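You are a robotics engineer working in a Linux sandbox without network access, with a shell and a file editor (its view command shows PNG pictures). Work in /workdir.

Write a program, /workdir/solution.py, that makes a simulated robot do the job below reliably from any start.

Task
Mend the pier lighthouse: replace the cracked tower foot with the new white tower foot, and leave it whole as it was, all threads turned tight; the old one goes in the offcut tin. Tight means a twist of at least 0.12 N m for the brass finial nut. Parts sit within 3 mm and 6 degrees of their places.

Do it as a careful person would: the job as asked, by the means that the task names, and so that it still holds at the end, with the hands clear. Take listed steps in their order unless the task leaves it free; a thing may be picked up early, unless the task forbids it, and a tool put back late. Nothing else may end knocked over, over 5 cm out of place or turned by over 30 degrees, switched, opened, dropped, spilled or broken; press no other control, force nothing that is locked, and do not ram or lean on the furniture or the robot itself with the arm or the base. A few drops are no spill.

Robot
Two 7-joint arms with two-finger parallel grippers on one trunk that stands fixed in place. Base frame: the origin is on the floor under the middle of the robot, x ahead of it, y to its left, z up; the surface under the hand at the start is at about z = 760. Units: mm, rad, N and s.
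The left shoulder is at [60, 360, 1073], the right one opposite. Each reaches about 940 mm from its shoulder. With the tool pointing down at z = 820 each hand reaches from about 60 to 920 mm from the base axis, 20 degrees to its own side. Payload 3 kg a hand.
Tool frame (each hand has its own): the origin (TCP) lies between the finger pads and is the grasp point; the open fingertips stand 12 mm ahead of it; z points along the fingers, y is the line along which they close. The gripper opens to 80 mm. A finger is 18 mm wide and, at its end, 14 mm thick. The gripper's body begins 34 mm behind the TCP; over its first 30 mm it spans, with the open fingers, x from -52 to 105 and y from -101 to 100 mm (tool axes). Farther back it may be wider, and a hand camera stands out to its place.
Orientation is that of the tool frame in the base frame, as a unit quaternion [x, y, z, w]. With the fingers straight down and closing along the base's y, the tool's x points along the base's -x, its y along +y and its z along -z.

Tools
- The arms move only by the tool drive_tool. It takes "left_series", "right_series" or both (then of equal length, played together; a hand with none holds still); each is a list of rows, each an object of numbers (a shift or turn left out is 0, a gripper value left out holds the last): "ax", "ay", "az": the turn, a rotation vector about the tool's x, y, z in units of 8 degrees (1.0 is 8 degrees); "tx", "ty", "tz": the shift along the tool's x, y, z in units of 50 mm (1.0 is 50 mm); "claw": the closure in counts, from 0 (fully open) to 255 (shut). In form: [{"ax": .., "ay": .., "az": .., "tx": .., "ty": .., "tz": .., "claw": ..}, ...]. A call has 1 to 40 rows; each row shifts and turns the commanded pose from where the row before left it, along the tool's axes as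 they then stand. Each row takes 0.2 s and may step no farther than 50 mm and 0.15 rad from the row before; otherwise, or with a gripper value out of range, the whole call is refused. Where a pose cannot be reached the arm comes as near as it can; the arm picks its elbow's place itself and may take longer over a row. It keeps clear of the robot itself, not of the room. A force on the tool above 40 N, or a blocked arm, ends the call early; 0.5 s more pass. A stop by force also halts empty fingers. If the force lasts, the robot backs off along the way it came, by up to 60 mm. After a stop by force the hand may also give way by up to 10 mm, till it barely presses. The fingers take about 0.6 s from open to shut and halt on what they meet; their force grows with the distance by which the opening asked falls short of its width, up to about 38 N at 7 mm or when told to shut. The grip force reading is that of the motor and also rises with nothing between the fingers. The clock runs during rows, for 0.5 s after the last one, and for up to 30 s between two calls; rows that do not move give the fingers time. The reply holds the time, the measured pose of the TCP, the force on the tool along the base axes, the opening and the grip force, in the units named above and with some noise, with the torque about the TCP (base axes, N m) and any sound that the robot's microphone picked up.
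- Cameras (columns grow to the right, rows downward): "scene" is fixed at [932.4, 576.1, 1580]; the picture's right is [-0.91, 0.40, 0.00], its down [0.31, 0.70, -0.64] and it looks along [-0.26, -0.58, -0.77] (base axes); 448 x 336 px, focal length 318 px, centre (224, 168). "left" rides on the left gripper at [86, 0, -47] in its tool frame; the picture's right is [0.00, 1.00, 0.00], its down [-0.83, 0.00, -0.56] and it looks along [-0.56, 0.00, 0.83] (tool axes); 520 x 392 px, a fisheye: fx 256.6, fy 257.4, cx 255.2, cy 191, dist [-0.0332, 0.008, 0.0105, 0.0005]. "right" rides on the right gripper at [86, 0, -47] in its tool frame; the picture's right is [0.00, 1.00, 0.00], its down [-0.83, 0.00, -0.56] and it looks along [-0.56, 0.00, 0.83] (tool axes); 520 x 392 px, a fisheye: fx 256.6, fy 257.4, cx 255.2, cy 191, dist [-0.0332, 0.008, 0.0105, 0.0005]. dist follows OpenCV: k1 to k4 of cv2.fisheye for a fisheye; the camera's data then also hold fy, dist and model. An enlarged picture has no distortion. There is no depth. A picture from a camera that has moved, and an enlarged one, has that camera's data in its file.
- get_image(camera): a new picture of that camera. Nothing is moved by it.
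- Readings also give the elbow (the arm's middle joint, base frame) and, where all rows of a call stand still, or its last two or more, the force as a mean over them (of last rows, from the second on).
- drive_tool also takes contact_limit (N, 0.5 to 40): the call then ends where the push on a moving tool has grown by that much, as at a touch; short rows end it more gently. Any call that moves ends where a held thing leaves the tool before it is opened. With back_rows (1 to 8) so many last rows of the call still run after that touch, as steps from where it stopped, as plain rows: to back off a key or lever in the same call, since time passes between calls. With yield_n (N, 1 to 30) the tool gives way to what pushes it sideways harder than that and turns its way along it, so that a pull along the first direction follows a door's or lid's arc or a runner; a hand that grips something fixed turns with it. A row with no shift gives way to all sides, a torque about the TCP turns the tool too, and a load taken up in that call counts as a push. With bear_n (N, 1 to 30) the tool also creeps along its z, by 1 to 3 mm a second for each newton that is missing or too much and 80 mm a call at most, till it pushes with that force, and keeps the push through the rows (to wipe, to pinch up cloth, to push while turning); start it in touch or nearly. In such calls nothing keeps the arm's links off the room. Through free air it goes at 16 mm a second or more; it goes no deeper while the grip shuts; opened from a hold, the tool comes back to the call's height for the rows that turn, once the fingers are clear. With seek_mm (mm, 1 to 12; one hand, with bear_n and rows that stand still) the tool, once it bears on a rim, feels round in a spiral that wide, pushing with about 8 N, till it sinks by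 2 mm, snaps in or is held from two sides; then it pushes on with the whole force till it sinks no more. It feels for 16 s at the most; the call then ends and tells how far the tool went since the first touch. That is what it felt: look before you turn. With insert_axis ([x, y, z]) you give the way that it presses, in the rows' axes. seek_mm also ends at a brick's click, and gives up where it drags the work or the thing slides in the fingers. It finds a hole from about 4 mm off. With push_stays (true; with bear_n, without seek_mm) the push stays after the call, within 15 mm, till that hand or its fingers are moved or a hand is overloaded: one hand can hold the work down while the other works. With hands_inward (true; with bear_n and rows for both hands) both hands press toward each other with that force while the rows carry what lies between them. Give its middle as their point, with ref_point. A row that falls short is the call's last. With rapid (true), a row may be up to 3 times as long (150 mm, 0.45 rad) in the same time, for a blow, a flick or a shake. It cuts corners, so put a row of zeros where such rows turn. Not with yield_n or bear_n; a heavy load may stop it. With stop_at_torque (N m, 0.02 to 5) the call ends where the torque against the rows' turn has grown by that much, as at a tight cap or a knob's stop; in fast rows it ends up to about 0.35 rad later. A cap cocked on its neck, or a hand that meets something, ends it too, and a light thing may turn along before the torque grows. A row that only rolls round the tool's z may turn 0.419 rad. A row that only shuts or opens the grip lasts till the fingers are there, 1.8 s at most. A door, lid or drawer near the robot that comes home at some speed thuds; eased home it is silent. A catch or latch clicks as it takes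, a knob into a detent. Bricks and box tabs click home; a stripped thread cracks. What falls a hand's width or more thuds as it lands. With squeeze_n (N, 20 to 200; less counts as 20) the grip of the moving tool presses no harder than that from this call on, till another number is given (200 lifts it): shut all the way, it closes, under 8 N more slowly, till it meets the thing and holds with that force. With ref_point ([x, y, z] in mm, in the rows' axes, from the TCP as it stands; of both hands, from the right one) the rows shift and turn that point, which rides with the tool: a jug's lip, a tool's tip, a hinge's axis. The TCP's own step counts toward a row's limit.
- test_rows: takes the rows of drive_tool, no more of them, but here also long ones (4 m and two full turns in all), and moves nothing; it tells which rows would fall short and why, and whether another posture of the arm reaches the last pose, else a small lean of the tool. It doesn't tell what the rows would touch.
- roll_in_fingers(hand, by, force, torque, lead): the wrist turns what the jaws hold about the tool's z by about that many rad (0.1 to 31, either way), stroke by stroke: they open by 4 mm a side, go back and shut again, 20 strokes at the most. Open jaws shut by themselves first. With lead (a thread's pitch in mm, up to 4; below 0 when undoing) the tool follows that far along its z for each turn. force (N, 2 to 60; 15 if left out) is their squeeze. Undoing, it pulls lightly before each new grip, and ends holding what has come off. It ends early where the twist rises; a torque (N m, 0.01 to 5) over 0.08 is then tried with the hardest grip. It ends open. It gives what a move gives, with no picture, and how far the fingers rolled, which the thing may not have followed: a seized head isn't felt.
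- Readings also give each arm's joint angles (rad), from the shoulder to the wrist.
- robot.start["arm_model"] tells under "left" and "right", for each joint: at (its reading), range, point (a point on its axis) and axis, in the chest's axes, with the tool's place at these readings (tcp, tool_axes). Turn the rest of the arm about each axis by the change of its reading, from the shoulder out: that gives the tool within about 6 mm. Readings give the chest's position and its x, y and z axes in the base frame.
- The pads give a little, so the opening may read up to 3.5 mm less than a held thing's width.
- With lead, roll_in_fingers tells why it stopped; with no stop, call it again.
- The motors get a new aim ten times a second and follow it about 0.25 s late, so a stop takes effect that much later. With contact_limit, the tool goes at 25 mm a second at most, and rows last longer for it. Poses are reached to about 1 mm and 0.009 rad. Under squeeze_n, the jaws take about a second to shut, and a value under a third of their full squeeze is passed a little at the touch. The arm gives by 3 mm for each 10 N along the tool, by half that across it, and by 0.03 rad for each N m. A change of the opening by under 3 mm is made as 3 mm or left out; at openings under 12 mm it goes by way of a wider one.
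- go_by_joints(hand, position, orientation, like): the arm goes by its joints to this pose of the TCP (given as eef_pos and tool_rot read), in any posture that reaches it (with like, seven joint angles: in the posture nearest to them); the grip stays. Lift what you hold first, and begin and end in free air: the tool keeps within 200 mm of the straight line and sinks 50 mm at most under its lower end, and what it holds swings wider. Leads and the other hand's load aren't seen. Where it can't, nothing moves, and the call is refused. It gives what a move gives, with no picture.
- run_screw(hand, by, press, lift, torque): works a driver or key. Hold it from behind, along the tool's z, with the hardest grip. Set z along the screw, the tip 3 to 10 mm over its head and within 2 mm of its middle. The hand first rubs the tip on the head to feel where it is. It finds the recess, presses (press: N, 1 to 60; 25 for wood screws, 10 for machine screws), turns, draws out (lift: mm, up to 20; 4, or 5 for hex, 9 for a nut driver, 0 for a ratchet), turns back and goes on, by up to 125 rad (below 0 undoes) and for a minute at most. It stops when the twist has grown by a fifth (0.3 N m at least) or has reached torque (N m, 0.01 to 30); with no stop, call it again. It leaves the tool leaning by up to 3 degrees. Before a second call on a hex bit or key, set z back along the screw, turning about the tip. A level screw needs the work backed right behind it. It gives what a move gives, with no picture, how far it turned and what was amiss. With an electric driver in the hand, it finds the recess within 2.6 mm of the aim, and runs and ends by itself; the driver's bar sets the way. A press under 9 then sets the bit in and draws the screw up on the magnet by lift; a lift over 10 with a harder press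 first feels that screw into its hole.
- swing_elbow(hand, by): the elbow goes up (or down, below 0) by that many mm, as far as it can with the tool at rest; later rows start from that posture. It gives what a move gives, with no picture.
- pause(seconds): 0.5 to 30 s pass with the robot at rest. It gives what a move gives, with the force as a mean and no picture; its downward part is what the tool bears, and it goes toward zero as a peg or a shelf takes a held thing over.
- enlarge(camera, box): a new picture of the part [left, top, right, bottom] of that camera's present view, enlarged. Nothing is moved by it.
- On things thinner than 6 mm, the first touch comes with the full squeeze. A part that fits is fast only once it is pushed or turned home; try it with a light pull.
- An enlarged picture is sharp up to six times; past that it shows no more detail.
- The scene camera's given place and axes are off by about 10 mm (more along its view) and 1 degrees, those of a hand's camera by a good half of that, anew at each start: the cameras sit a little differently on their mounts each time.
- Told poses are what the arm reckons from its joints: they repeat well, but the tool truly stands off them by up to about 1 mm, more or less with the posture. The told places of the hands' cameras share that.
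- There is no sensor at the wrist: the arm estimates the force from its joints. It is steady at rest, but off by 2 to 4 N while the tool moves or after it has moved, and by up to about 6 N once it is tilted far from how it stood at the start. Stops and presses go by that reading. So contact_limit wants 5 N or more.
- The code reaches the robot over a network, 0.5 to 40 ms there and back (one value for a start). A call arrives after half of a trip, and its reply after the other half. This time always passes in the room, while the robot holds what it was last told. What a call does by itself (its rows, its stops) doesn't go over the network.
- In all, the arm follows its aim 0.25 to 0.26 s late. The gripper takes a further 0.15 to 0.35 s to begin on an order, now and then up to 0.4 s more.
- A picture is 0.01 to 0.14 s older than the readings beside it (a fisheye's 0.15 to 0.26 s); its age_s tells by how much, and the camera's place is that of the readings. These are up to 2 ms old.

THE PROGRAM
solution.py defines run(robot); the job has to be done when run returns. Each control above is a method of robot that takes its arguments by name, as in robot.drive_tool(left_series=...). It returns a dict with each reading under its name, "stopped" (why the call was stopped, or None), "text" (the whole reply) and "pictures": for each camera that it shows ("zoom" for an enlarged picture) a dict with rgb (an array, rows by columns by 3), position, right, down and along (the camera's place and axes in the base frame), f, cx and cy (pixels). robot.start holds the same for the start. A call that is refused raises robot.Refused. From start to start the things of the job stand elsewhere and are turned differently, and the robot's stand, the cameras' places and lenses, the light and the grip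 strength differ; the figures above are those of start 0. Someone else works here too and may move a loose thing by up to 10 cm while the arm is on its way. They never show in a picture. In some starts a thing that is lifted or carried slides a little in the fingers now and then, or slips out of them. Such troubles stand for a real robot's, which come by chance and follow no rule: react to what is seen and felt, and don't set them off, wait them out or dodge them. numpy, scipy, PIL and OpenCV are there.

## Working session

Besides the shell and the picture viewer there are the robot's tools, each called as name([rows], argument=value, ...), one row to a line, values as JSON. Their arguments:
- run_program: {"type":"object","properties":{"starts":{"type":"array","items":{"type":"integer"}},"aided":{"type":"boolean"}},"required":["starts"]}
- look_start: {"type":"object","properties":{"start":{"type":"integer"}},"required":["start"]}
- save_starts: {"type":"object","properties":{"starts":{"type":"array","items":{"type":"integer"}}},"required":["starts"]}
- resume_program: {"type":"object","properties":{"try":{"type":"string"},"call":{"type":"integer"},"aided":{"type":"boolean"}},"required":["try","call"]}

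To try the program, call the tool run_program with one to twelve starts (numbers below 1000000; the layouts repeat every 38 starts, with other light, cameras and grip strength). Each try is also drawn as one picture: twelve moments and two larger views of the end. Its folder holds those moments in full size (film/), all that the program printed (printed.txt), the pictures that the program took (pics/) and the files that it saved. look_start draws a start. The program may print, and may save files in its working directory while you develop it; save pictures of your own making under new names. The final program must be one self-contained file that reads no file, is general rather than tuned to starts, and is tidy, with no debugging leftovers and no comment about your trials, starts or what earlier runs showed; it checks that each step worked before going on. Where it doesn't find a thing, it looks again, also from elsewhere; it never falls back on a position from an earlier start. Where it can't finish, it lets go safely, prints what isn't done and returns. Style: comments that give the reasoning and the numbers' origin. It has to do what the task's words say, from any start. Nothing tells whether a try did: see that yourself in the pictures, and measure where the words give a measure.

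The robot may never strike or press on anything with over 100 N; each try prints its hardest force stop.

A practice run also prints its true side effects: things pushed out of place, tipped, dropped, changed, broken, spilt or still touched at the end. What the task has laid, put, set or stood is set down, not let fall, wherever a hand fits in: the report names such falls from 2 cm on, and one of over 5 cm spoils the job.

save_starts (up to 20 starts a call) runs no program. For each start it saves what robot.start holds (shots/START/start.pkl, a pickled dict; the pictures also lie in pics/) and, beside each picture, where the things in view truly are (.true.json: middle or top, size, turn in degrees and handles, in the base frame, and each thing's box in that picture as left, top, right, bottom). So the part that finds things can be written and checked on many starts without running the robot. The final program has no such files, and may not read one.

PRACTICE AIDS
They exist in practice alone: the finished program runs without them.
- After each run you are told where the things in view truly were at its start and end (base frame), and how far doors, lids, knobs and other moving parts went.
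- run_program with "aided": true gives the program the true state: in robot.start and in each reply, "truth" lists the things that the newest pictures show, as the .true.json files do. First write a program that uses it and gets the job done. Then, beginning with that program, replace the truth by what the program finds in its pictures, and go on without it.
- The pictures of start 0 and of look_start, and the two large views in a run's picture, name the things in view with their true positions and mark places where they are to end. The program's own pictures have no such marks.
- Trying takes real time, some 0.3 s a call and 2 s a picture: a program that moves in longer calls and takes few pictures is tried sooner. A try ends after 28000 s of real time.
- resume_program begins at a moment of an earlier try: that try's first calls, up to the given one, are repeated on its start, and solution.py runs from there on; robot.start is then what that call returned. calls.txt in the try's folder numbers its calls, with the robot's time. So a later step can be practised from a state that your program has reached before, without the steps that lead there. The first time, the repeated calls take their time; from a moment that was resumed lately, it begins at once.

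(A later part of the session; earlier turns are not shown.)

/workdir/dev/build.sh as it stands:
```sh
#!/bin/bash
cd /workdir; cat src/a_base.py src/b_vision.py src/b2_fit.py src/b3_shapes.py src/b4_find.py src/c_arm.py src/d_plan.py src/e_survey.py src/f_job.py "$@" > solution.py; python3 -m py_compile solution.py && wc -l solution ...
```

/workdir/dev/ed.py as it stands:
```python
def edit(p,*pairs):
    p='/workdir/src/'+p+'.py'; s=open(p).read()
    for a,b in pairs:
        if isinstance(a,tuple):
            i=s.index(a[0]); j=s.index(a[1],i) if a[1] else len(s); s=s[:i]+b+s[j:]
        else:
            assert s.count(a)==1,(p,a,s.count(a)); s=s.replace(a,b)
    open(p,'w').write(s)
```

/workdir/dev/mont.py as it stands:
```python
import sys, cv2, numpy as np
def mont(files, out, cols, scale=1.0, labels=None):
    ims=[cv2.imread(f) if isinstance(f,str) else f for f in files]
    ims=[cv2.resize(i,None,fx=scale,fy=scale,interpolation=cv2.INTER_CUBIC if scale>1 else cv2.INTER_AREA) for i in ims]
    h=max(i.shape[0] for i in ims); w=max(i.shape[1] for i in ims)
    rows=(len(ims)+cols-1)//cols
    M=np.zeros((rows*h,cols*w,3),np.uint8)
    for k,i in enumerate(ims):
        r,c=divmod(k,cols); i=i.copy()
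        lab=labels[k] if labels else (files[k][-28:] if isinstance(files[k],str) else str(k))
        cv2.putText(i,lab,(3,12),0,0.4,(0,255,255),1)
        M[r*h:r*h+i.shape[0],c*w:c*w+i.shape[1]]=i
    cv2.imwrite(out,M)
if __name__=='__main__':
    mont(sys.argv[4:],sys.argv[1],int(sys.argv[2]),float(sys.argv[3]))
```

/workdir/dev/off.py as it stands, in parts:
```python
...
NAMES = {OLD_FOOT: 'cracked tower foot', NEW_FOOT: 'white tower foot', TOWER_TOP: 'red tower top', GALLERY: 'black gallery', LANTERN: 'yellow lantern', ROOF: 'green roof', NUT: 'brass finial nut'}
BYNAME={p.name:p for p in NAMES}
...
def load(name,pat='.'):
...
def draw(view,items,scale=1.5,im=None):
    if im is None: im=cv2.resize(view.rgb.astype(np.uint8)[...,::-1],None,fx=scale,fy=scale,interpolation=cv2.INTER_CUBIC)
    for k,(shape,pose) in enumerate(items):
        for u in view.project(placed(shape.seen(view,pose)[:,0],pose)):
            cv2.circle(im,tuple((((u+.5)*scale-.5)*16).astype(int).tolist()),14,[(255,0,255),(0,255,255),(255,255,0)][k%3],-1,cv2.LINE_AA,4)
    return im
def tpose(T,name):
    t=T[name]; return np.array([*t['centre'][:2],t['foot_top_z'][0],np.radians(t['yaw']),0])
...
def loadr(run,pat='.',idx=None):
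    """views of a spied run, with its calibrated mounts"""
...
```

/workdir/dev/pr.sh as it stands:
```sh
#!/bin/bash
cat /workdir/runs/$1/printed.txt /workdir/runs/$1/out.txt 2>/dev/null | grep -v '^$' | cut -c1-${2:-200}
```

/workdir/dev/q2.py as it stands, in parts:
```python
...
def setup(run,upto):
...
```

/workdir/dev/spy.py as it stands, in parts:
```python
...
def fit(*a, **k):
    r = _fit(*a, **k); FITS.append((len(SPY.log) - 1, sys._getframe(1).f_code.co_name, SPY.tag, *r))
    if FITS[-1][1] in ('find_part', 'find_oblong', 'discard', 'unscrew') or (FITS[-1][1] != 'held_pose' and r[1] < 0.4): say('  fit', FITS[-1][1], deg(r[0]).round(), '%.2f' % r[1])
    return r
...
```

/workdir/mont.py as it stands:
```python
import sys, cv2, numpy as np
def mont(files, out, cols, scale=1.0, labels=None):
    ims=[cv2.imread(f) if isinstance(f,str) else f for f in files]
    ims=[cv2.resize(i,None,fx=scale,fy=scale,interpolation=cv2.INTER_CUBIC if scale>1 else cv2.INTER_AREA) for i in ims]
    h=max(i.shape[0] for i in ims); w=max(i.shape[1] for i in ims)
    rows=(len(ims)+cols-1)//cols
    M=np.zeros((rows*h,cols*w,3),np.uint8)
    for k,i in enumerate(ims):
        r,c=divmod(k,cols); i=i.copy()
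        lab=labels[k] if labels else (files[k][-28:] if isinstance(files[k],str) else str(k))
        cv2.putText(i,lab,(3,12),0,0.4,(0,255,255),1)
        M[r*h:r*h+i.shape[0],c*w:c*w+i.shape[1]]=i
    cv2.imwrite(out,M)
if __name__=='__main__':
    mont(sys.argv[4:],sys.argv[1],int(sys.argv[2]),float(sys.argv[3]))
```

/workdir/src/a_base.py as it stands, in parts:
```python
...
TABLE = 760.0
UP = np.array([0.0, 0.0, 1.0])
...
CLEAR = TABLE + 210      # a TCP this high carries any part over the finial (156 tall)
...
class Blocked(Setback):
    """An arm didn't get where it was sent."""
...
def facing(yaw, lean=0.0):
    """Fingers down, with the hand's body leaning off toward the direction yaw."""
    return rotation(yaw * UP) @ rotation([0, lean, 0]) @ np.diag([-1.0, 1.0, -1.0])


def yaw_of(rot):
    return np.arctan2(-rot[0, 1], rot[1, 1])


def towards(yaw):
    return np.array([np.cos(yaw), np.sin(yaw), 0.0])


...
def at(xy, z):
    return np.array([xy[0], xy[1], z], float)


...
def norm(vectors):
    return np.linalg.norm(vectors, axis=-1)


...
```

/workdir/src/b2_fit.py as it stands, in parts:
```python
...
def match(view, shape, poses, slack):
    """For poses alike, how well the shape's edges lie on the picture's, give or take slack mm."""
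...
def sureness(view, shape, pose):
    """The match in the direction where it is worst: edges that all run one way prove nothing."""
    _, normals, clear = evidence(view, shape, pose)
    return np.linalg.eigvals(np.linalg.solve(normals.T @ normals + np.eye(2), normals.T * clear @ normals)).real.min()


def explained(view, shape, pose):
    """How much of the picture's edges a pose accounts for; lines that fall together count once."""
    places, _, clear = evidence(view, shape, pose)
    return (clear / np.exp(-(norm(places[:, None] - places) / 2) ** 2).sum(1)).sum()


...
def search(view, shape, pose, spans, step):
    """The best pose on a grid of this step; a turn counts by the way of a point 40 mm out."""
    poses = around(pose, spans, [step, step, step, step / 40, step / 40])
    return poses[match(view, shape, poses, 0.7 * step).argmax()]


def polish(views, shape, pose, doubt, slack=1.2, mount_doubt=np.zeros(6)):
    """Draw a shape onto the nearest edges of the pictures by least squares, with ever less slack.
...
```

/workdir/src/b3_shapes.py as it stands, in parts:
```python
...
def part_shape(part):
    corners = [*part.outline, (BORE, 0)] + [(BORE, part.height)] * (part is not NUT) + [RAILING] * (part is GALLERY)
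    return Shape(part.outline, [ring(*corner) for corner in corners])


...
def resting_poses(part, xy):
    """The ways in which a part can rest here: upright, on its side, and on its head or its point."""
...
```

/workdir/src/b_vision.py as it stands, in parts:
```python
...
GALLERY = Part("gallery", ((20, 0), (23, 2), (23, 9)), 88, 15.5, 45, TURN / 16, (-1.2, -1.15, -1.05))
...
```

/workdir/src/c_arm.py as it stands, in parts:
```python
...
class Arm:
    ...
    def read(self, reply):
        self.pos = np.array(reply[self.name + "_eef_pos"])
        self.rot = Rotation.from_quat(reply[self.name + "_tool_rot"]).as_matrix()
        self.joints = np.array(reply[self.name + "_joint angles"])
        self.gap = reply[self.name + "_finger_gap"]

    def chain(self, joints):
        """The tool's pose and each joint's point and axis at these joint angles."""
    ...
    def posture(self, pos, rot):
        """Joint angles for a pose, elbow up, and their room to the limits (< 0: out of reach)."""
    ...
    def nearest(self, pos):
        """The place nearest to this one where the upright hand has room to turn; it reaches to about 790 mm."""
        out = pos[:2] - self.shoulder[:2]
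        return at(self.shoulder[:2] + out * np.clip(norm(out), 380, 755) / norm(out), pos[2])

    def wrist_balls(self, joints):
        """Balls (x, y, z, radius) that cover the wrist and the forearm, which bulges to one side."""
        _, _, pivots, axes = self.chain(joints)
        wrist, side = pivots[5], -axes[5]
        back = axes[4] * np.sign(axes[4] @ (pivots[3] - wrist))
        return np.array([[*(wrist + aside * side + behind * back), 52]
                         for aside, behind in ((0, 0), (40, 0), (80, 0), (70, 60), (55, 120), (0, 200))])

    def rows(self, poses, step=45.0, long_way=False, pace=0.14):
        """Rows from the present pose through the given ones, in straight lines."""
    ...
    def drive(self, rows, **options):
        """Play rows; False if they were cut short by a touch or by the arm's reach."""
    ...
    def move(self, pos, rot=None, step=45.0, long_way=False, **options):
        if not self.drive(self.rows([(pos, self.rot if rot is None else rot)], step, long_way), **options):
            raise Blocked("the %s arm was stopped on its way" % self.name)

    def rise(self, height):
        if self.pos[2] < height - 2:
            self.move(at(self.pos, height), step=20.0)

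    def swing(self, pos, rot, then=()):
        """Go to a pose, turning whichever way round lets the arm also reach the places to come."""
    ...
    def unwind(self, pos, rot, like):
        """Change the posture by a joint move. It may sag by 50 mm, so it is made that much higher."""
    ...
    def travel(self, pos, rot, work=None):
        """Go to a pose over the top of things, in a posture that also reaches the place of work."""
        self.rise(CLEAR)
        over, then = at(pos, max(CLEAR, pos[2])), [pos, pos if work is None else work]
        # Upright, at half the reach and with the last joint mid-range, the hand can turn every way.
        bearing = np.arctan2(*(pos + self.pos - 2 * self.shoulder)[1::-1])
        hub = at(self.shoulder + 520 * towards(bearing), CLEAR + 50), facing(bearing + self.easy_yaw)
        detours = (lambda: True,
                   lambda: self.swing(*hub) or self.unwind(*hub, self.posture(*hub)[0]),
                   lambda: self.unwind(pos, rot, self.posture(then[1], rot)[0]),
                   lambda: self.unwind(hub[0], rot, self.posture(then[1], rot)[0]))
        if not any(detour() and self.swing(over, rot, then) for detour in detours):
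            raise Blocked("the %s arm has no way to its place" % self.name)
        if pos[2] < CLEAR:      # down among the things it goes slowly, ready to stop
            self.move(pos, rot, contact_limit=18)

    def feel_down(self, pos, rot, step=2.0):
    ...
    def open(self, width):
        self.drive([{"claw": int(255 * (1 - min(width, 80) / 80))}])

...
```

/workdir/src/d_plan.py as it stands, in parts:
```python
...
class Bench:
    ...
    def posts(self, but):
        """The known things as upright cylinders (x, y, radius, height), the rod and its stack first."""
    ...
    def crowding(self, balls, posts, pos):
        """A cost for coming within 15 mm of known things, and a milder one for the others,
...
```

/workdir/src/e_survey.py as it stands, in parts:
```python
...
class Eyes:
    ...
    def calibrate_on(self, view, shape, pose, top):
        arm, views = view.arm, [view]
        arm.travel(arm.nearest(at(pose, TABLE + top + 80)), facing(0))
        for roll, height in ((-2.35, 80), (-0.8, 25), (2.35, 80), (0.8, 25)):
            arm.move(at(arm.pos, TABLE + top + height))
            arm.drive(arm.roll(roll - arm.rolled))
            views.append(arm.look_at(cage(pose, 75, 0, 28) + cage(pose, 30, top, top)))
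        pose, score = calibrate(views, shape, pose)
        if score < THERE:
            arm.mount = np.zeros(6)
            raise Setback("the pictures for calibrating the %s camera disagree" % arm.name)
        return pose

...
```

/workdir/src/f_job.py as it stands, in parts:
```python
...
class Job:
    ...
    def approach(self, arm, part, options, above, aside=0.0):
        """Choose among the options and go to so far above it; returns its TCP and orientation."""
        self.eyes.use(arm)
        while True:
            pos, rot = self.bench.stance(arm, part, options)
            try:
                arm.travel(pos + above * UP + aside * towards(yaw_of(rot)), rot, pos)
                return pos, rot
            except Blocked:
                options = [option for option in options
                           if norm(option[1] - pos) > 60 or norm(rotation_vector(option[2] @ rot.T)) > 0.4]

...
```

```bash
cd /workdir && dev/pr.sh 029_start380 | grep -E "discard" ; dev/pr.sh 029_start2006 | grep -E "gallery"; dev/pr.sh 029_start2005 | sed -n '/JUMP/,/ON gallery/p'; cat > /tmp/q.py <<'E'
import pickle,sys,numpy as np,glob
L=pickle.load(open(f'runs/029_start380/log.pkl','rb'))
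for i in range(308,334):
    tag,rep,last,tr,name,k=L[i]
    print(i,tag[-40:],name,k,last['left_eef_pos'],last['left_joint angles'],rep.get('stopped') and rep['stopped'][:30], [l[:400] for l in rep['text'].split('\n') if 'reach' in l or 'short' in l])
L=pickle.load(open(f'runs/029_start2006/log.pkl','rb'))
for i in range(316,331):
    tag,rep,last,tr,name,k=L[i]
    print(i,tag[-40:],name,k,last['right_eef_pos'],last['right_joint angles'],last['right_elbow'],last['right_ft_force'],rep.get('stopped'), [l[:100] for l in rep['text'].split('\n') if 'reach' in l or 'short' in l])
E
python3 /tmp/q.py | cut -c1-600
```

```text
275 401.0 at discard/take/take/lift_off/approach:cracked foot [ 761. -169.  812.] -90 j4 1.54
290 430.6 at discard/take/park/approach:cracked foot [800.  40. 790.] -165 j4 1.16
305 459.4 at discard/take/pick/grasp/approach:cracked foot [800.  40. 790.] 90 j4 1.10
315 475.4 at discard/approach:cracked foot [851. 310. 790.] 175 j4 1.66
317 476.1   fit discard [850. 309. 760. -95.   0.] 0.65
194 281.1 at take_off/take/lift_off/approach:gallery [475. -75. 864.] 0 j4 1.78
205 300.3 at take_off/park/approach:gallery [400. 100. 776.] 0 j4 1.58
  ! 321 put_on/take/pick/grasp/approach:gallery drive_tool None stopped in row 4 (right hand): the arm was blocked (forearm on something outside); the commanded pos
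326 492.1 at put_on/take/pick/grasp/approach:gallery [401. 100. 776.] 0 j4 1.68
336 504.0 at put_on/thread/approach:gallery [475. -76. 864.] 0 j4 1.70
338 504.7 held gallery [-0.1  -0.29 -0.23] tilt 0.1 (0) score 0.75
348 516.5 ON gallery [0. 0. 0. 0. 0.] mod 0 pier [475. -77. 760. -87.   0.]
  ** JUMP 341 put_on/take/pick/grasp/approach:gallery black gallery [500.0, -260.0, 768.0] [ 476. -313.  768.] 0
341 492.1 at put_on/take/pick/grasp/approach:gallery [ 501. -259.  776.] -1 j4 1.91
343 492.8   fit watch_part [ 504. -266.  759.    0.    0.] -0.01
Trying again: the gallery wasn't where it had been.
352 503.3   fit find_oblong [498. -16. 760.  60.   0.] 0.59
360 510.4   fit find_part [ 487. -318.  755.  156.   58.] 0.50
360 510.4 found gallery [ 487. -318.  755.  156.   58.] [ 476. -313.  760. -126.    0.]
364 520.9 at put_on/take/pick/stand_up/grasp/approach:gallery [ 484. -316.  775.] -24 j4 2.60
366 521.6   fit watch_part [ 484. -315.  761.  163.   64.] 0.25
Trying again: the gallery wasn't where it had been.
375 532.0   fit find_oblong [498. -16. 760.  60.   0.] 0.59
383 539.2   fit find_part [ 479. -314.  756.  -34.   -6.] 0.44
385 540.4   fit find_part [ 632. -366.  782.  176.   91.] 0.09
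387 541.6   fit find_part [ 718. -525.  779.  340.   85.] 0.18
389 542.7   fit find_part [ 640. -246.  764.   16.  160.] 0.22
391 543.9   fit find_part [ 688. -622.  771.  -10.  184.] 0.18
399 551.0   fit find_part [ 476. -312.  760.    0.    0.] 0.72
399 551.0 found gallery [ 476. -312.  760.    0.    0.] [ 476. -313.  760. -126.    0.]
403 562.4 at put_on/take/pick/grasp/approach:gallery [ 476. -312.  776.] -1 j4 2.06
413 576.4 at put_on/thread/approach:gallery [498. -16. 864.] 0 j4 1.39
415 577.1 held gallery [ 0.47  0.25 -0.16] tilt 0.8 (0) score 0.72
425 588.9 ON gallery [ 0.  0.  0. -5.  0.] mod -5 pier [499. -16. 760.  60.   0.]
308 discard/take/pick/grasp:cracked foot drive_tool {'left_series': 1} [799.9, 39.2, 834.3] [0.11, 1.108, 0.305, 1.1, 0.623, 0.864, 1.407] None []
309 discard/take/pick/grasp:cracked foot drive_tool {'left_series': 1} [800.0, 41.0, 819.3] [0.115, 1.136, 0.3, 1.08, 0.616, 0.859, 1.403] None []
310 discard/take/pick/grasp:cracked foot drive_tool {'left_series': 6, 'contact_limit': 9} [800.6, 39.8, 790.8] [0.126, 1.21, 0.3, 1.018, 0.611, 0.857, 1.384] None []
311 discard/take/pick/grasp:cracked foot drive_tool {'left_series': 1} [800.2, 39.6, 790.8] [0.126, 1.208, 0.3, 1.021, 0.613, 0.855, 1.384] None []
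312 discard/approach:cracked foot drive_tool {'left_series': 9} [800.9, 40.5, 969.2] [0.105, 0.894, 0.284, 1.136, 0.597, 1.005, 1.534] None []
313 discard/approach:cracked foot test_rows {'left_series': 8} [800.9, 40.5, 969.2] [0.105, 0.894, 0.284, 1.136, 0.597, 1.005, 1.534] None ['every row is in reach']
314 discard/approach:cracked foot drive_tool {'left_series': 11} [816.3, 312.9, 968.7] [0.878, 0.836, -0.913, 1.707, 1.569, 0.401, 2.077] None []
315 discard/approach:cracked foot drive_tool {'left_series': 2, 'contact_limit': 18} [819.0, 313.4, 920.7] [0.803, 0.894, -0.813, 1.663, 1.649, 0.353, 2.005] None []
316 discard:cracked foot drive_tool {'left_series': 1} [818.9, 313.3, 920.7] [0.803, 0.894, -0.813, 1.663, 1.649, 0.353, 2.005] None []
317 discard:cracked foot enlarge {'camera': 'left', 'box': [147, 122, 356, 332]} [818.9, 313.3, 920.7] [0.803, 0.894, -0.813, 1.663, 1.649, 0.353, 2.005] None []
318 discard:cracked foot drive_tool {'left_series': 2} [849.4, 309.6, 839.5] [0.691, 1.115, -0.735, 1.443, 1.758, 0.333, 1.972] None []
319 discard/set_down:cracked foot drive_tool {'left_series': 36, 'contact_limit': 9} [851.2, 309.2, 797.2] [0.644, 1.196, -0.682, 1.363, 1.822, 0.3, 1.916] stopped in row 25 (left hand): []
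320 discard/set_down:cracked foot drive_tool {'left_series': 1} [851.4, 309.1, 799.3] [0.644, 1.19, -0.681, 1.367, 1.822, 0.298, 1.927] None []
321 discard/set_down:cracked foot drive_tool {'left_series': 16, 'contact_limit': 9} [850.8, 309.0, 796.9] [0.637, 1.192, -0.67, 1.361, 1.847, 0.29, 1.901] stopped in row 6 (left hand):  []
322 discard/set_down:cracked foot drive_tool {'left_series': 1} [850.9, 309.1, 797.0] [0.635, 1.19, -0.672, 1.363, 1.827, 0.302, 1.909] None []
323 discard/set_down:cracked foot drive_tool {'left_series': 2} [850.1, 309.0, 833.7] [0.66, 1.107, -0.689, 1.429, 1.745, 0.314, 1.96] None []
324 discard/set_down/watch_part:cracked foot drive_tool {'left_series': 1} [850.3, 308.9, 834.6] [0.66, 1.107, -0.689, 1.429, 1.747, 0.314, 1.96] None []
325 discard/set_down/watch_part:cracked foot enlarge {'camera': 'left', 'box': [169, 202, 334, 368]} [850.3, 308.9, 834.6] [0.66, 1.107, -0.689, 1.429, 1.747, 0.314, 1.96] None []
326 put_on/take/pick/grasp:new foot drive_tool {'right_series': 1} [850.3, 309.0, 834.6] [0.66, 1.107, -0.689, 1.429, 1.747, 0.314, 1.96] None []
327 on/take/pick/grasp/approach/use:new foot drive_tool {'left_series': 7} [850.2, 308.7, 902.6] [0.681, 0.958, -0.702, 1.517, 1.567, 0.314, 2.063] None ['left hand out of reach, approached as far as the arm can: row 4 (row 4: joint 7 at its end (1 is at the shoulder); short by 8.0 mm and 0.0 rad)']
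328 put_on/take/pick/grasp:new foot drive_tool {'right_series': 1} [849.9, 309.2, 903.5] [0.681, 0.958, -0.703, 1.518, 1.566, 0.316, 2.065] None []
329 on/take/pick/grasp/approach/use:new foot drive_tool {'left_series': 4} [849.9, 309.4, 907.8] [0.703, 0.963, -0.738, 1.524, 1.578, 0.337, 2.073] None ['left hand out of reach, approached as far as the arm can: row 1 (row 1: joint 7 at its end (1 is at the shoulder); short by 12.0 mm and 0.0 rad)']
330 put_on/take/pick/grasp:new foot drive_tool {'right_series': 1} [850.0, 309.1, 908.0] [0.705, 0.963, -0.738, 1.524, 1.578, 0.337, 2.073] None []
331 on/take/pick/grasp/approach/use:new foot drive_tool {'left_series': 4} [849.7, 309.3, 912.3] [0.689, 0.942, -0.714, 1.527, 1.545, 0.321, 2.082] None ['left hand out of reach, approached as far as the arm can: row 1 (row 1: joint 7 at its end (1 is at the shoulder); short by 11.0 mm and 0.0 rad)']
332 put_on/take/pick/grasp:new foot drive_tool {'right_series': 1} [849.9, 309.2, 912.5] [0.689, 0.942, -0.714, 1.527, 1.545, 0.321, 2.082] None []
333 on/take/pick/grasp/approach/use:new foot drive_tool {'left_series': 3} [849.3, 308.7, 917.3] [0.721, 0.953, -0.761, 1.534, 1.566, 0.349, 2.091] None ['left hand out of reach, approached as far as the arm can: row 1 (row 1: joint 7 at its end (1 is at the shoulder); short by 15.0 mm and 0.0 rad)']
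316 put_on/watch_tower:red tower top enlarge {'camera': 'right', 'box': [187, 238, 336, 387]} [474.7, -76.3, 934.8] [-0.876, 0.59, 1.185, 2.375, -2.19, -0.052, -1.885] [247.9, -466.1, 1318.0] [2.5, -0.5, -2.3] None []
317 put_on/take/pick/grasp:gallery drive_tool {'right_series': 1} [474.7, -76.3, 934.7] [-0.876, 0.59, 1.185, 2.375, -2.19, -0.052, -1.885] [247.9, -466.1, 1318.0] [2.5, -0.4, -2.3] None []
318 put_on/take/pick/grasp/approach:gallery drive_tool {'right_series': 2} [474.9, -75.9, 970.0] [-0.88, 0.403, 1.189, 2.363, -2.101, -0.199, -1.852] [215.7, -429.0, 1352.0] [1.5, -2.7, -1.2] None []
319 put_on/take/pick/grasp/approach:gallery test_rows {'right_series': 5} [474.9, -75.9, 970.0] [-0.88, 0.403, 1.189, 2.363, -2.101, -0.199, -1.852] [215.7, -429.0, 1352.0] [1.5, -2.7, -1.2] None ['every row is in reach']
320 put_on/take/pick/grasp/approach:gallery drive_tool {'right_series': 5} [399.5, 99.9, 970.0] [0.108, 0.478, 0.604, 1.95, -2.334, -0.468, -1.651] [258.9, -291.1, 1322.0] [1.4, -3.3, -1.7] None []
321 put_on/take/pick/grasp/approach:gallery drive_tool {'right_series': 4, 'contact_limit': 18} [404.1, 100.7, 852.9] [-0.054, 0.829, 0.754, 1.972, -2.356, -0.202, -1.911] [336.0, -319.1, 1242.1] [0.9, 0.5, -1.6] stopped in row 4 (right hand): the arm was blocked (forearm on something outside); the commanded pose is now the measured one []
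322 put_on/take/pick/grasp/approach:gallery drive_tool {'right_series': 6} [403.9, 100.9, 969.1] [0.112, 0.483, 0.592, 1.948, -2.302, -0.464, -1.688] [261.1, -291.0, 1321.0] [2.5, -0.1, -3.6] None []
323 put_on/take/pick/grasp/approach:gallery test_rows {'right_series': 9} [403.9, 100.9, 969.1] [0.112, 0.483, 0.592, 1.948, -2.302, -0.464, -1.688] [261.1, -291.0, 1321.0] [2.5, -0.1, -3.6] None ['right hand would fall short: row 2, 3, 4, 5, 6, 7, 8, 9 (row 2: joint 5, 6 at its end (1 is at the s']
324 put_on/take/pick/grasp/approach:gallery test_rows {'right_series': 19} [403.9, 100.9, 969.1] [0.112, 0.483, 0.592, 1.948, -2.302, -0.464, -1.688] [261.1, -291.0, 1321.0] [2.5, -0.1, -3.6] None ['every row is in reach']
325 put_on/take/pick/grasp/approach:gallery drive_tool {'right_series': 34} [400.2, 100.6, 969.7] [0.223, 0.6, 0.66, 1.66, 0.202, 1.496, 0.824] [275.2, -259.1, 1297.0] [-2.4, 0.8, -0.6] None []
326 put_on/take/pick/grasp/approach:gallery drive_tool {'right_series': 4, 'contact_limit': 18} [400.5, 100.0, 821.3] [0.284, 0.845, 0.583, 1.676, 0.106, 1.265, 0.757] [318.0, -237.1, 1230.9] [-0.8, 1.8, -1.7] None []
327 ut_on/take/pick/grasp/watch_part:gallery drive_tool {'right_series': 1} [400.5, 99.9, 821.1] [0.284, 0.845, 0.583, 1.676, 0.106, 1.265, 0.757] [318.0, -237.0, 1232.2] [-0.8, 1.8, -1.8] None []
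328 ut_on/take/pick/grasp/watch_part:gallery enlarge {'camera': 'right', 'box': [174, 207, 345, 378]} [400.5, 99.9, 821.1] [0.284, 0.845, 0.583, 1.676, 0.106, 1.265, 0.757] [318.0, -237.0, 1232.2] [-0.8, 1.8, -1.8] None []
329 put_on/take/pick/grasp:gallery drive_tool {'right_series': 1} [400.5, 99.9, 821.1] [0.284, 0.845, 0.583, 1.676, 0.106, 1.265, 0.757] [318.0, -237.0, 1232.2] [-0.7, 1.7, -1.7] None []
330 put_on/take/pick/grasp:gallery drive_tool {'right_series': 1} [400.3, 100.4, 805.2] [0.297, 0.871, 0.569, 1.67, 0.099, 1.241, 0.761] [321.0, -233.9, 1223.1] [0.1, 0.9, -1.1] None []
```

```bash
cd /workdir/dev; cat > q4.py <<'E'
from q2 import *
job,L=setup('029_start2006',321); arm=job.arms[0]; b=job.bench
arm.read(L[321][2]); print(arm.low,arm.high,arm.home,'yaw',yaw_of(arm.rot)*57.3)
print(arm.chain(arm.joints)[2]); print(arm.wrist_balls(arm.joints))
j,room=arm.posture(at(arm.pos,776),arm.rot); print(j,room); print(arm.wrist_balls(j))
print(b.pier)
for n,t in L[-1][3].items():
    if t.get('foot_top_z') and t['foot_top_z'][1]>830: print(n,t['centre'],t['size'],t['foot_top_z'])
print([ (i,L[i][3]['model pier']['centre'],L[i][3]['model pier']['yaw']) for i in (316,321,322,326,338)])
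print(L[321][1].get('pictures',{}).keys())
E
export OMP_NUM_THREADS=1 OPENBLAS_NUM_THREADS=1; python3 q4.py | cut -c1-250 | head -70; ls ../runs/029_start2006/film
```

```text
[-2.86 -1.73 -2.86  0.1  -2.86 -0.58 -3.65] [2.86 1.73 2.86 3.04 2.86 3.12 2.08] [-0.01 -0.64  0.01  2.69  0.01  1.1   0.  ] yaw -90.16968345719586
[[  60.   -359.9  1072.8 ]
 [  60.   -359.9  1072.8 ]
 [ 292.65 -372.47 1286.25]
 [ 336.25 -318.27 1241.92]
 [ 485.69  -61.96  984.67]
 [ 485.69  -61.96  984.67]
 [ 403.58   32.74  925.66]]
[[ 485.69  -61.96  984.67   52.  ]
 [ 498.75  -34.45 1010.6    52.  ]
 [ 511.82   -6.93 1036.54   52.  ]
 [ 496.6   -51.03 1075.57   52.  ]
 [ 479.75  -98.57 1111.37   52.  ]
 [ 445.85 -186.03 1136.4    52.  ]]
[0.81 0.58 0.09 2.13 2.   0.44 0.54] 0.8654403910424748
[[ 356.58   14.43  978.22   52.  ]
 [ 322.34   -0.42  963.83   52.  ]
 [ 288.09  -15.27  949.44   52.  ]
 [ 283.    -32.83 1007.46   52.  ]
 [ 282.19  -48.53 1067.28   52.  ]
 [ 311.08  -56.47 1159.62   52.  ]]
[475.   -76.   760.    -1.52   0.  ]
model pier [474.0, -74.0, 832.0] [130.0, 64.0, 145.0] [760.0, 905.0]
red tower top [473.0, -74.0, 833.0] [37.0, 37.0, 30.0] [818.0, 848.0]
black gallery [473.0, -74.0, 856.0] [46.0, 46.0, 16.0] [848.0, 863.0]
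yellow lantern [473.0, -74.0, 869.0] [26.0, 26.0, 24.0] [857.0, 881.0]
green roof [473.0, -74.0, 888.0] [34.0, 34.0, 15.0] [881.0, 896.0]
brass finial nut [474.0, -74.0, 906.0] [20.0, 20.0, 20.0] [896.0, 916.0]
[(316, [475.0, -76.0, 832.0], -87.0), (321, [475.0, -76.0, 833.0], -87.0), (322, [475.0, -76.0, 832.0], -87.0), (326, [475.0, -76.0, 832.0], -87.0), (338, [475.0, -76.0, 832.0], -87.0)]
dict_keys([])
00_0s.png
01_48s.png
02_72s.png
03_110s.png
04_139s.png
05_205s.png
06_258s.png
07_360s.png
08_445s.png
09_610s.png
10_715s.png
11_838s.png
```

View /workdir/runs/029_start2006/film.png

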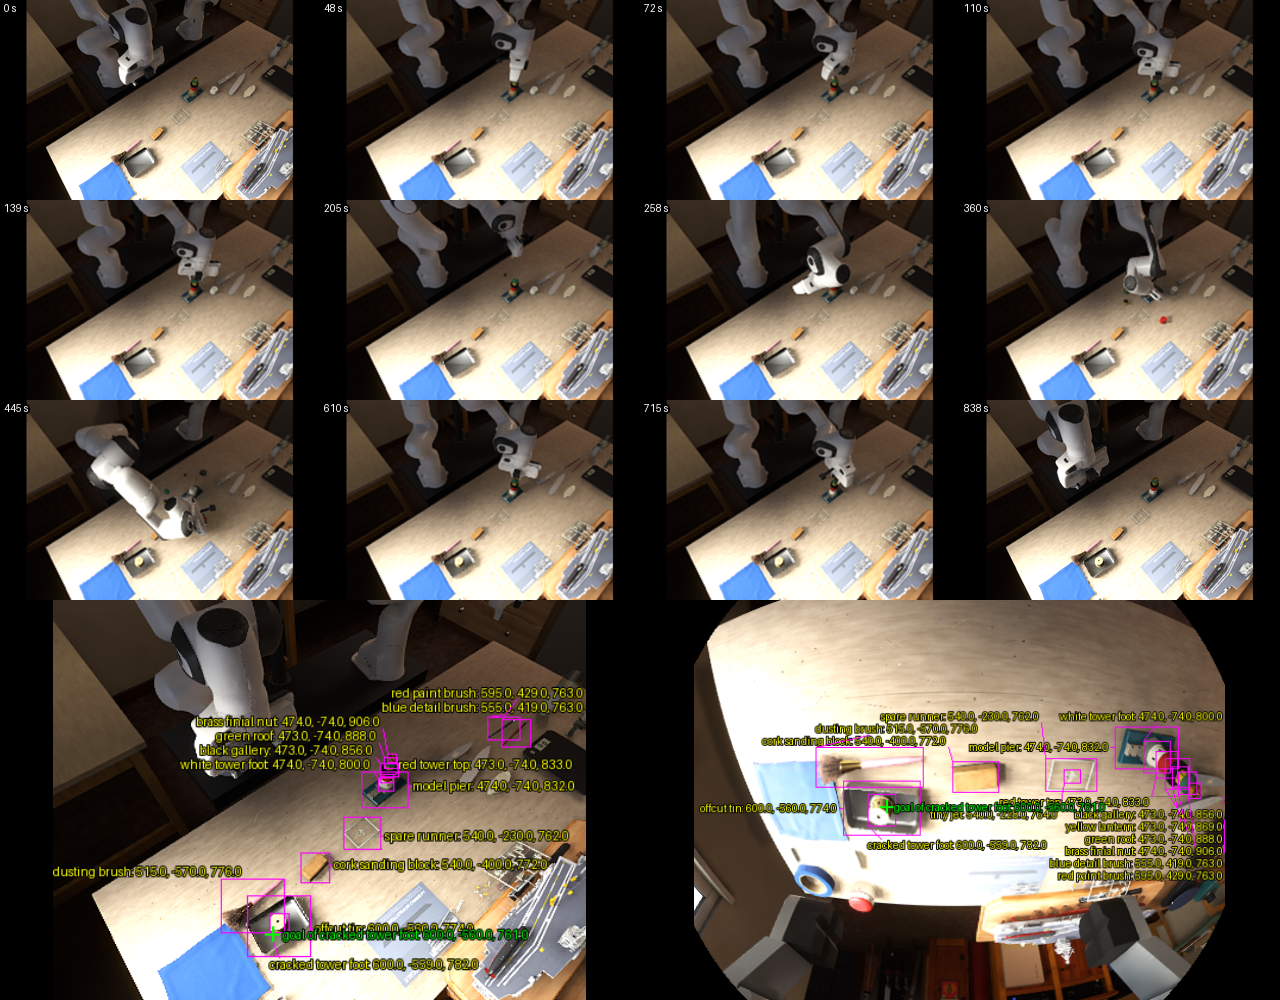

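```bash
cd /workdir/dev && python3 - <<'E'
from ed import edit
edit('c_arm',
 ("""        return np.array([[*(wrist + aside * side + behind * back), 52]
                         for aside, behind in ((0, 0), (40, 0), (80, 0), (70, 60), (55, 120), (0, 200))])""",
  """        return np.array([[*(wrist + aside * side + behind * back), 52]
                         for aside, behind in ((-20, 0), (10, 0), (45, 0), (80, 0), (70, 60), (55, 120), (0, 200))])"""),
 ("""        if self.pos[2] < height - 2:
            self.move(at(self.pos, height), step=20.0)
""",
  '''        """Go straight up. If a joint runs out on the way, the hand turns and draws in a little to ease it."""
        if self.pos[2] < height - 2 and not self.drive(self.rows([(at(self.pos, height), self.rot)], 20.0)):
            eased = self.chain(np.clip(self.joints, self.low + 0.3, self.high - 0.3))[1]
            self.move(at(0.97 * self.pos + 0.03 * self.shoulder, height), eased, step=20.0)
'''),
 ('''        """Go to a pose over the top of things, in a posture that also reaches the place of work."""
        self.rise(CLEAR)
        over, then = at(pos, max(CLEAR, pos[2])), [pos, pos if work is None else work]
''','''        """Go to a pose over the top of things, in a posture that also gets down to the work and up again."""
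        self.rise(CLEAR)
        work = pos if work is None else work
'''),
 ("lambda: self.unwind(pos, rot, self.posture(then[1], rot)[0])","lambda: self.unwind(pos, rot, self.posture(work, rot)[0])"),
 ("lambda: self.unwind(hub[0], rot, self.posture(then[1], rot)[0])","lambda: self.unwind(hub[0], rot, self.posture(work, rot)[0])"),
 ("self.swing(over, rot, then) for","self.swing(pos, rot, (work, at(work, pos[2]))) for"),
 ("""        if pos[2] < CLEAR:      # down among the things it goes slowly, ready to stop
            self.move(pos, rot, contact_limit=18)
""",""))
edit('e_survey',
 ("        arm.travel(arm.nearest(at(pose, TABLE + top + 80)), facing(0))\n","        arm.travel(arm.nearest(at(pose, CLEAR + 25)), facing(0))\n"))
edit('f_job',
 ("""                arm.travel(pos + above * UP + aside * towards(yaw_of(rot)), rot, pos)
                return pos, rot
""","""                goal = pos + above * UP + aside * towards(yaw_of(rot))
                arm.travel(at(goal, CLEAR), rot, pos)
                # The arm picks its posture itself, so the wrist may not be where it was planned.
                wrist = arm.wrist_balls(arm.joints) + [*(pos - arm.pos), 0]
                if self.bench.crowding(wrist, self.bench.posts(part), pos) > 5:
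                    raise Blocked("the %s wrist would come down on the tower" % arm.name)
                arm.move(goal, rot, contact_limit=18)       # down among the things: slowly, ready to stop
                return pos, rot
"""))
E
cat > q5.py <<'E'
from q2 import *
import os
out=[]
for d in sorted(glob.glob('/workdir/runs/02[3569]_*')):
    run=d.split('/')[-1]
    txt=''.join(open(f).read() for f in glob.glob(d+'/[po]*.txt'))
    job,L=setup(run,100); b=job.bench
    for m in re.finditer(r'(\d+) +[\d.]+ at (\S*approach):(.*?) \[([^\]]*)\]',txt):
        i=int(m[1]); part=BYNAME[m[3]]; pos=np.array(m[4].split(),float); T=L[i][3]
        arm=job.arms['left_series' in L[i][5]]
        b.pier=tpose(T,'model pier')
        b.stack=[p for p in NAMES if norm(tpose(T,NAMES[p])[:2]-b.pier[:2])<5]
        b.places={p:tpose(T,NAMES[p]) for p in NAMES if p not in b.stack}
        arm.read(L[i-1][2]); w=arm.wrist_balls(arm.joints)+[*(pos-arm.pos),0]; c=b.crowding(w,b.posts(part),pos)
        k=min(range(i,min(i+10,len(L))),key=lambda k:norm(pos-L[k][2][arm.name+'_eef_pos'])); arm.read(L[k][2]); w2=arm.wrist_balls(arm.joints)+[*(pos-arm.pos),0]
        c2=b.crowding(w2,b.posts(part),pos)
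        out.append(norm(w-w2)[:5].max())
        if max(c,c2)>0.5: print(run,i,m[2][-30:],m[3],'%.1f %.1f'%(c,c2))
print(len(out),np.percentile(out,[50,90,99,100]))
E
export OMP_NUM_THREADS=1 OPENBLAS_NUM_THREADS=1; python3 q5.py
cat > q6.py <<'E'
from off import *
V=loadr('029_start2005',idx=(358,360,383,399))
ims=[cv2.resize(draw(v,[(part_shape(GALLERY),tpose(v.T,'black gallery'))] if v.i!=358 else []),(480,480)) for v in V]
cv2.imwrite('/workdir/v/a.png',np.hstack(ims)); print([v.i for v in V])
E
python3 q6.py
```

```text
023_start100 189 take_off/park/approach lantern 22.8 11.6
023_start100 389 ut_on/take/pick/grasp/approach lantern 7.2 6.0
023_start113 303 scard/take/pick/grasp/approach cracked foot 3.0 3.0
023_start113 387 ut_on/take/pick/grasp/approach new foot 2.2 2.6
023_start113 414 ut_on/take/pick/grasp/approach red tower top 3.0 0.0
023_start16 382 ut_on/take/pick/grasp/approach lantern 9.3 0.0
025_start209 204 take_off/park/approach lantern 1.1 0.0
025_start209 369 ut_on/take/pick/grasp/approach lantern 2.0 0.0
025_start211 317 ut_on/take/pick/grasp/approach red tower top 6.1 10.3
025_start213 205 take_off/park/approach gallery 7.9 0.0
025_start215 182 take_off/park/approach lantern 2.5 2.7
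025_start218 235 take_off/park/approach red tower top 10.2 9.7
025_start218 300 ut_on/take/pick/grasp/approach red tower top 8.1 9.1
025_start227 292 scard/take/pick/grasp/approach cracked foot 1.6 1.8
026_start213 205 take_off/park/approach gallery 6.1 0.0
026_start213 320 ut_on/take/pick/grasp/approach gallery 3.7 0.0
026_start311 175 take_off/park/approach lantern 15.7 22.6
026_start311 340 ut_on/take/pick/grasp/approach lantern 15.9 19.5
026_start313 266 ut_on/take/pick/grasp/approach new foot 4.4 4.6
026_start321 308 scard/take/pick/grasp/approach cracked foot 3.0 3.0
026_start321 340 scard/take/pick/grasp/approach cracked foot 1.9 1.7
026_start321 382 put_on/thread/approach new foot 3.0 0.0
026_start321 439 ut_on/take/pick/grasp/approach gallery 2.5 0.4
026_start341 304 scard/take/pick/grasp/approach cracked foot 3.0 3.0
026_start341 331 scard/take/pick/grasp/approach cracked foot 3.0 2.5
026_start341 363 scard/take/pick/grasp/approach cracked foot 3.0 2.3
029_start2000 189 take_off/park/approach lantern 25.4 20.0
029_start2000 355 ut_on/take/pick/grasp/approach lantern 15.0 9.2
029_start2002 266 ut_on/take/pick/grasp/approach new foot 26.9 13.8
029_start2005 364 e/pick/stand_up/grasp/approach gallery 2.4 0.6
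029_start2006 326 ut_on/take/pick/grasp/approach gallery 4.2 0.0
029_start2007 205 take_off/park/approach gallery 9.5 14.6
029_start2007 228 take_off/park/approach red tower top 7.7 5.7
029_start2007 293 ut_on/take/pick/grasp/approach red tower top 5.2 4.0
029_start2008 273 ut_on/take/pick/grasp/approach new foot 1.9 0.0
029_start2008 328 ut_on/take/pick/grasp/approach gallery 2.9 3.8
029_start397 362 put_on/thread/approach new foot 3.0 0.0
029_start417 297 discard/take/park/approach cracked foot 0.0 1.3
1077 [ 21.28  43.98 100.5  136.54]
[358, 360, 383, 399]
```

View /workdir/v/a.png

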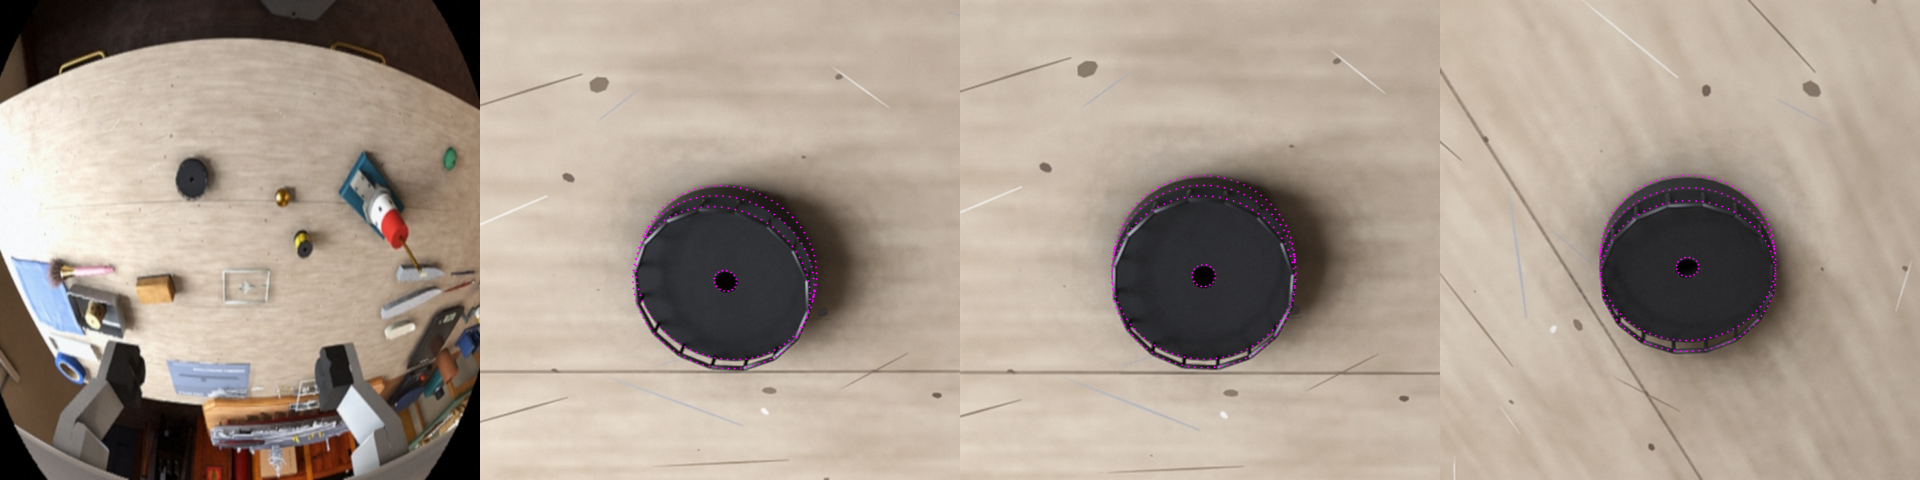

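```bash
cd /workdir/dev && cat > q6.py <<'E'
from off import *
V=loadr('029_start2005',idx=(360,383,399))
sh=part_shape(GALLERY)
for v in V:
    xy=tpose(v.T,'black gallery')[:2]+[1,1]
    P=resting_poses(GALLERY,xy)
    rough=[search(v,sh,p,(15,15,0,0,0),2.5) for p in P]
    sc=[match(v,sh,p[None],1.75)[0] for p in rough]
    for k in list(np.argsort(sc)[::-1][:6])+[0]:
        f=polish([v],sh,rough[k],(5,5,2,.2,.1),2.5); print(v.i,k,'%.2f'%sc[k],rough[k],f,'%.2f %.1f'%(sureness(v,sh,f),explained(v,sh,f)))
    print(fit(v,sh,P[0],(15,15,0,0,0),1.5))
E
export OMP_NUM_THREADS=1 OPENBLAS_NUM_THREADS=1; python3 q6.py; grep -h "found" ../runs/0[12]*/out.txt ../runs/01*/printed.txt | grep -v "new foot" | cut -c1-150
```

```text
360 0 1.23 [ 477. -312.  760.    0.    0.] [ 478.5  -313.97  755.48   -0.63   -0.03] 0.54 42.1
360 25 1.15 [ 479.5  -314.5   769.      0.      3.14] [ 477.   -313.46  770.06   -0.58    2.99] 0.36 31.7
360 23 0.56 [ 465.6  -307.25  783.      5.76    1.57] [ 477.66 -313.35  757.97    5.84    1.97] 0.32 27.4
360 11 0.53 [ 478.4  -314.25  783.      2.62    1.57] [ 487.42 -317.87  755.5     2.68    1.04] 0.46 39.4
360 13 0.52 [ 481.5  -309.5   783.      3.14    1.57] [ 487.46 -316.73  756.75    2.86    1.08] 0.40 35.9
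360 24 0.51 [ 462.65 -308.34  783.      6.02    1.57] [ 475.97 -312.63  761.25    5.89    1.93] 0.32 27.3
360 0 1.23 [ 477. -312.  760.    0.    0.] [ 478.5  -313.97  755.48   -0.63   -0.03] 0.54 42.1
(array([ 476.35, -312.77,  760.  ,    0.  ,    0.  ]), np.float64(0.55404317824672))
383 0 1.30 [ 477. -312.  760.    0.    0.] [ 477.59 -313.03  757.43    0.08   -0.01] 0.54 42.5
383 25 1.18 [ 477.   -312.    769.      0.      3.14] [ 473.08 -312.93  778.04    0.07    2.92] 0.38 32.7
383 15 0.53 [ 480.9  -299.75  783.      3.67    1.57] [ 476.01 -301.08  786.44    3.72    1.42] 0.16 12.7
383 14 0.52 [ 483.85 -308.34  783.      3.4     1.57] [ 488.98 -311.98  756.03    3.32    1.14] 0.23 22.6
383 13 0.49 [ 484.   -312.    783.      3.14    1.57] [ 489.08 -313.57  755.92    3.06    1.12] 0.27 26.2
383 3 0.49 [ 470.6  -306.75  783.      0.52    1.57] [ 465.65 -307.71  789.87    0.59    1.7 ] 0.15 13.4
383 0 1.30 [ 477. -312.  760.    0.    0.] [ 477.59 -313.03  757.43    0.08   -0.01] 0.54 42.5
(array([ 476.42, -312.93,  760.  ,    0.  ,    0.  ]), np.float64(0.5232157473059398))
399 0 1.39 [ 474.5 -312.   760.     0.     0. ] [ 476.29 -312.44  759.97    0.02    0.  ] 0.72 56.9
399 25 1.29 [ 477.   -309.5   769.      0.      3.14] [ 475.91 -313.21  774.36    1.09    2.98] 0.49 37.7
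399 17 0.96 [ 476.75 -310.6   783.      4.19    1.57] [ 480.67 -302.9   762.43    4.29    1.24] 0.45 38.0
399 5 0.94 [ 469.75 -323.4   783.      1.05    1.57] [ 473.99 -316.87  769.74    1.11    1.73] 0.33 24.9
399 6 0.90 [ 470.84 -323.85  783.      1.31    1.57] [ 474.46 -316.68  768.77    1.16    1.72] 0.34 25.7
399 18 0.89 [ 475.66 -310.15  783.      4.45    1.57] [ 480.26 -303.23  763.3     4.32    1.24] 0.43 36.5
399 0 1.39 [ 474.5 -312.   760.     0.     0. ] [ 476.29 -312.44  759.97    0.02    0.  ] 0.72 56.9
(array([ 476.28, -312.46,  760.  ,    0.  ,    0.  ]), np.float64(0.7215979841978645))
467 646.1 found finial nut [256.  65. 760.   0.   0.] [257.  65. 760.  25.   0.]
  ! refused go_by_joints it found no way there; nothing moved [317.06518147559456, 334.0516521409937, 1030.0]
264 383.4 found cracked foot on rod [ 433. -187.  782. -126.    0.]
346 500.9 found gallery [ 273. -152.  761.  -59.   -7.] [ 272. -151.  760.  -40.    0.]
312 454.1 found red tower top [266. -90. 760.   0.   0.] [267. -90. 760. -84.   0.]
  ! refused go_by_joints it found no way there; nothing moved [514.2283846409257, -106.88712969250165, 1020.0]
  ! refused go_by_joints it found no way there; nothing moved [680.2630229547208, -101.97641264085624, 1020.0]
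  ! refused go_by_joints it found no way there; nothing moved [514.2283846409257, -106.88712969250165, 1020.0]
  ! refused go_by_joints it found no way there; nothing moved [505.02151075443516, -91.0441914652572, 1020.0]
  ! refused go_by_joints it found no way there; nothing moved [680.228779802342, -44.81874624861699, 1020.0]
  ! refused go_by_joints it found no way there; nothing moved [505.02151075443516, -91.0441914652572, 1020.0]
391 560.5 found roof [ 489. -351.  760.   -0.    0.] [ 489. -351.  760.  -87.    0.]
334 487.8 found cracked foot [661. -97. 760.   8.  -0.] [661. -97. 760. 159.   0.]
325 485.1 found cracked foot [ 638. -142.  760.   14.   -0.] [ 638. -142.  760.   15.    0.]
357 527.6 found cracked foot [ 639. -142.  760.   10.   -0.] [ 638. -142.  760.   15.    0.]
366 545.7 found lantern [ 473. -111.  760.    5.   -2.] [ 472. -112.  760.  -47.    0.]
360 510.4 found gallery [ 487. -318.  755.  156.   58.] [ 476. -313.  760. -126.    0.]
399 551.0 found gallery [ 476. -312.  760.    0.    0.] [ 476. -313.  760. -126.    0.]
Refused: it found no way there; nothing moved
326 475.0 found red tower top [473. 124. 759.   2.   0.] [472. 123. 760. -31.   0.]
```

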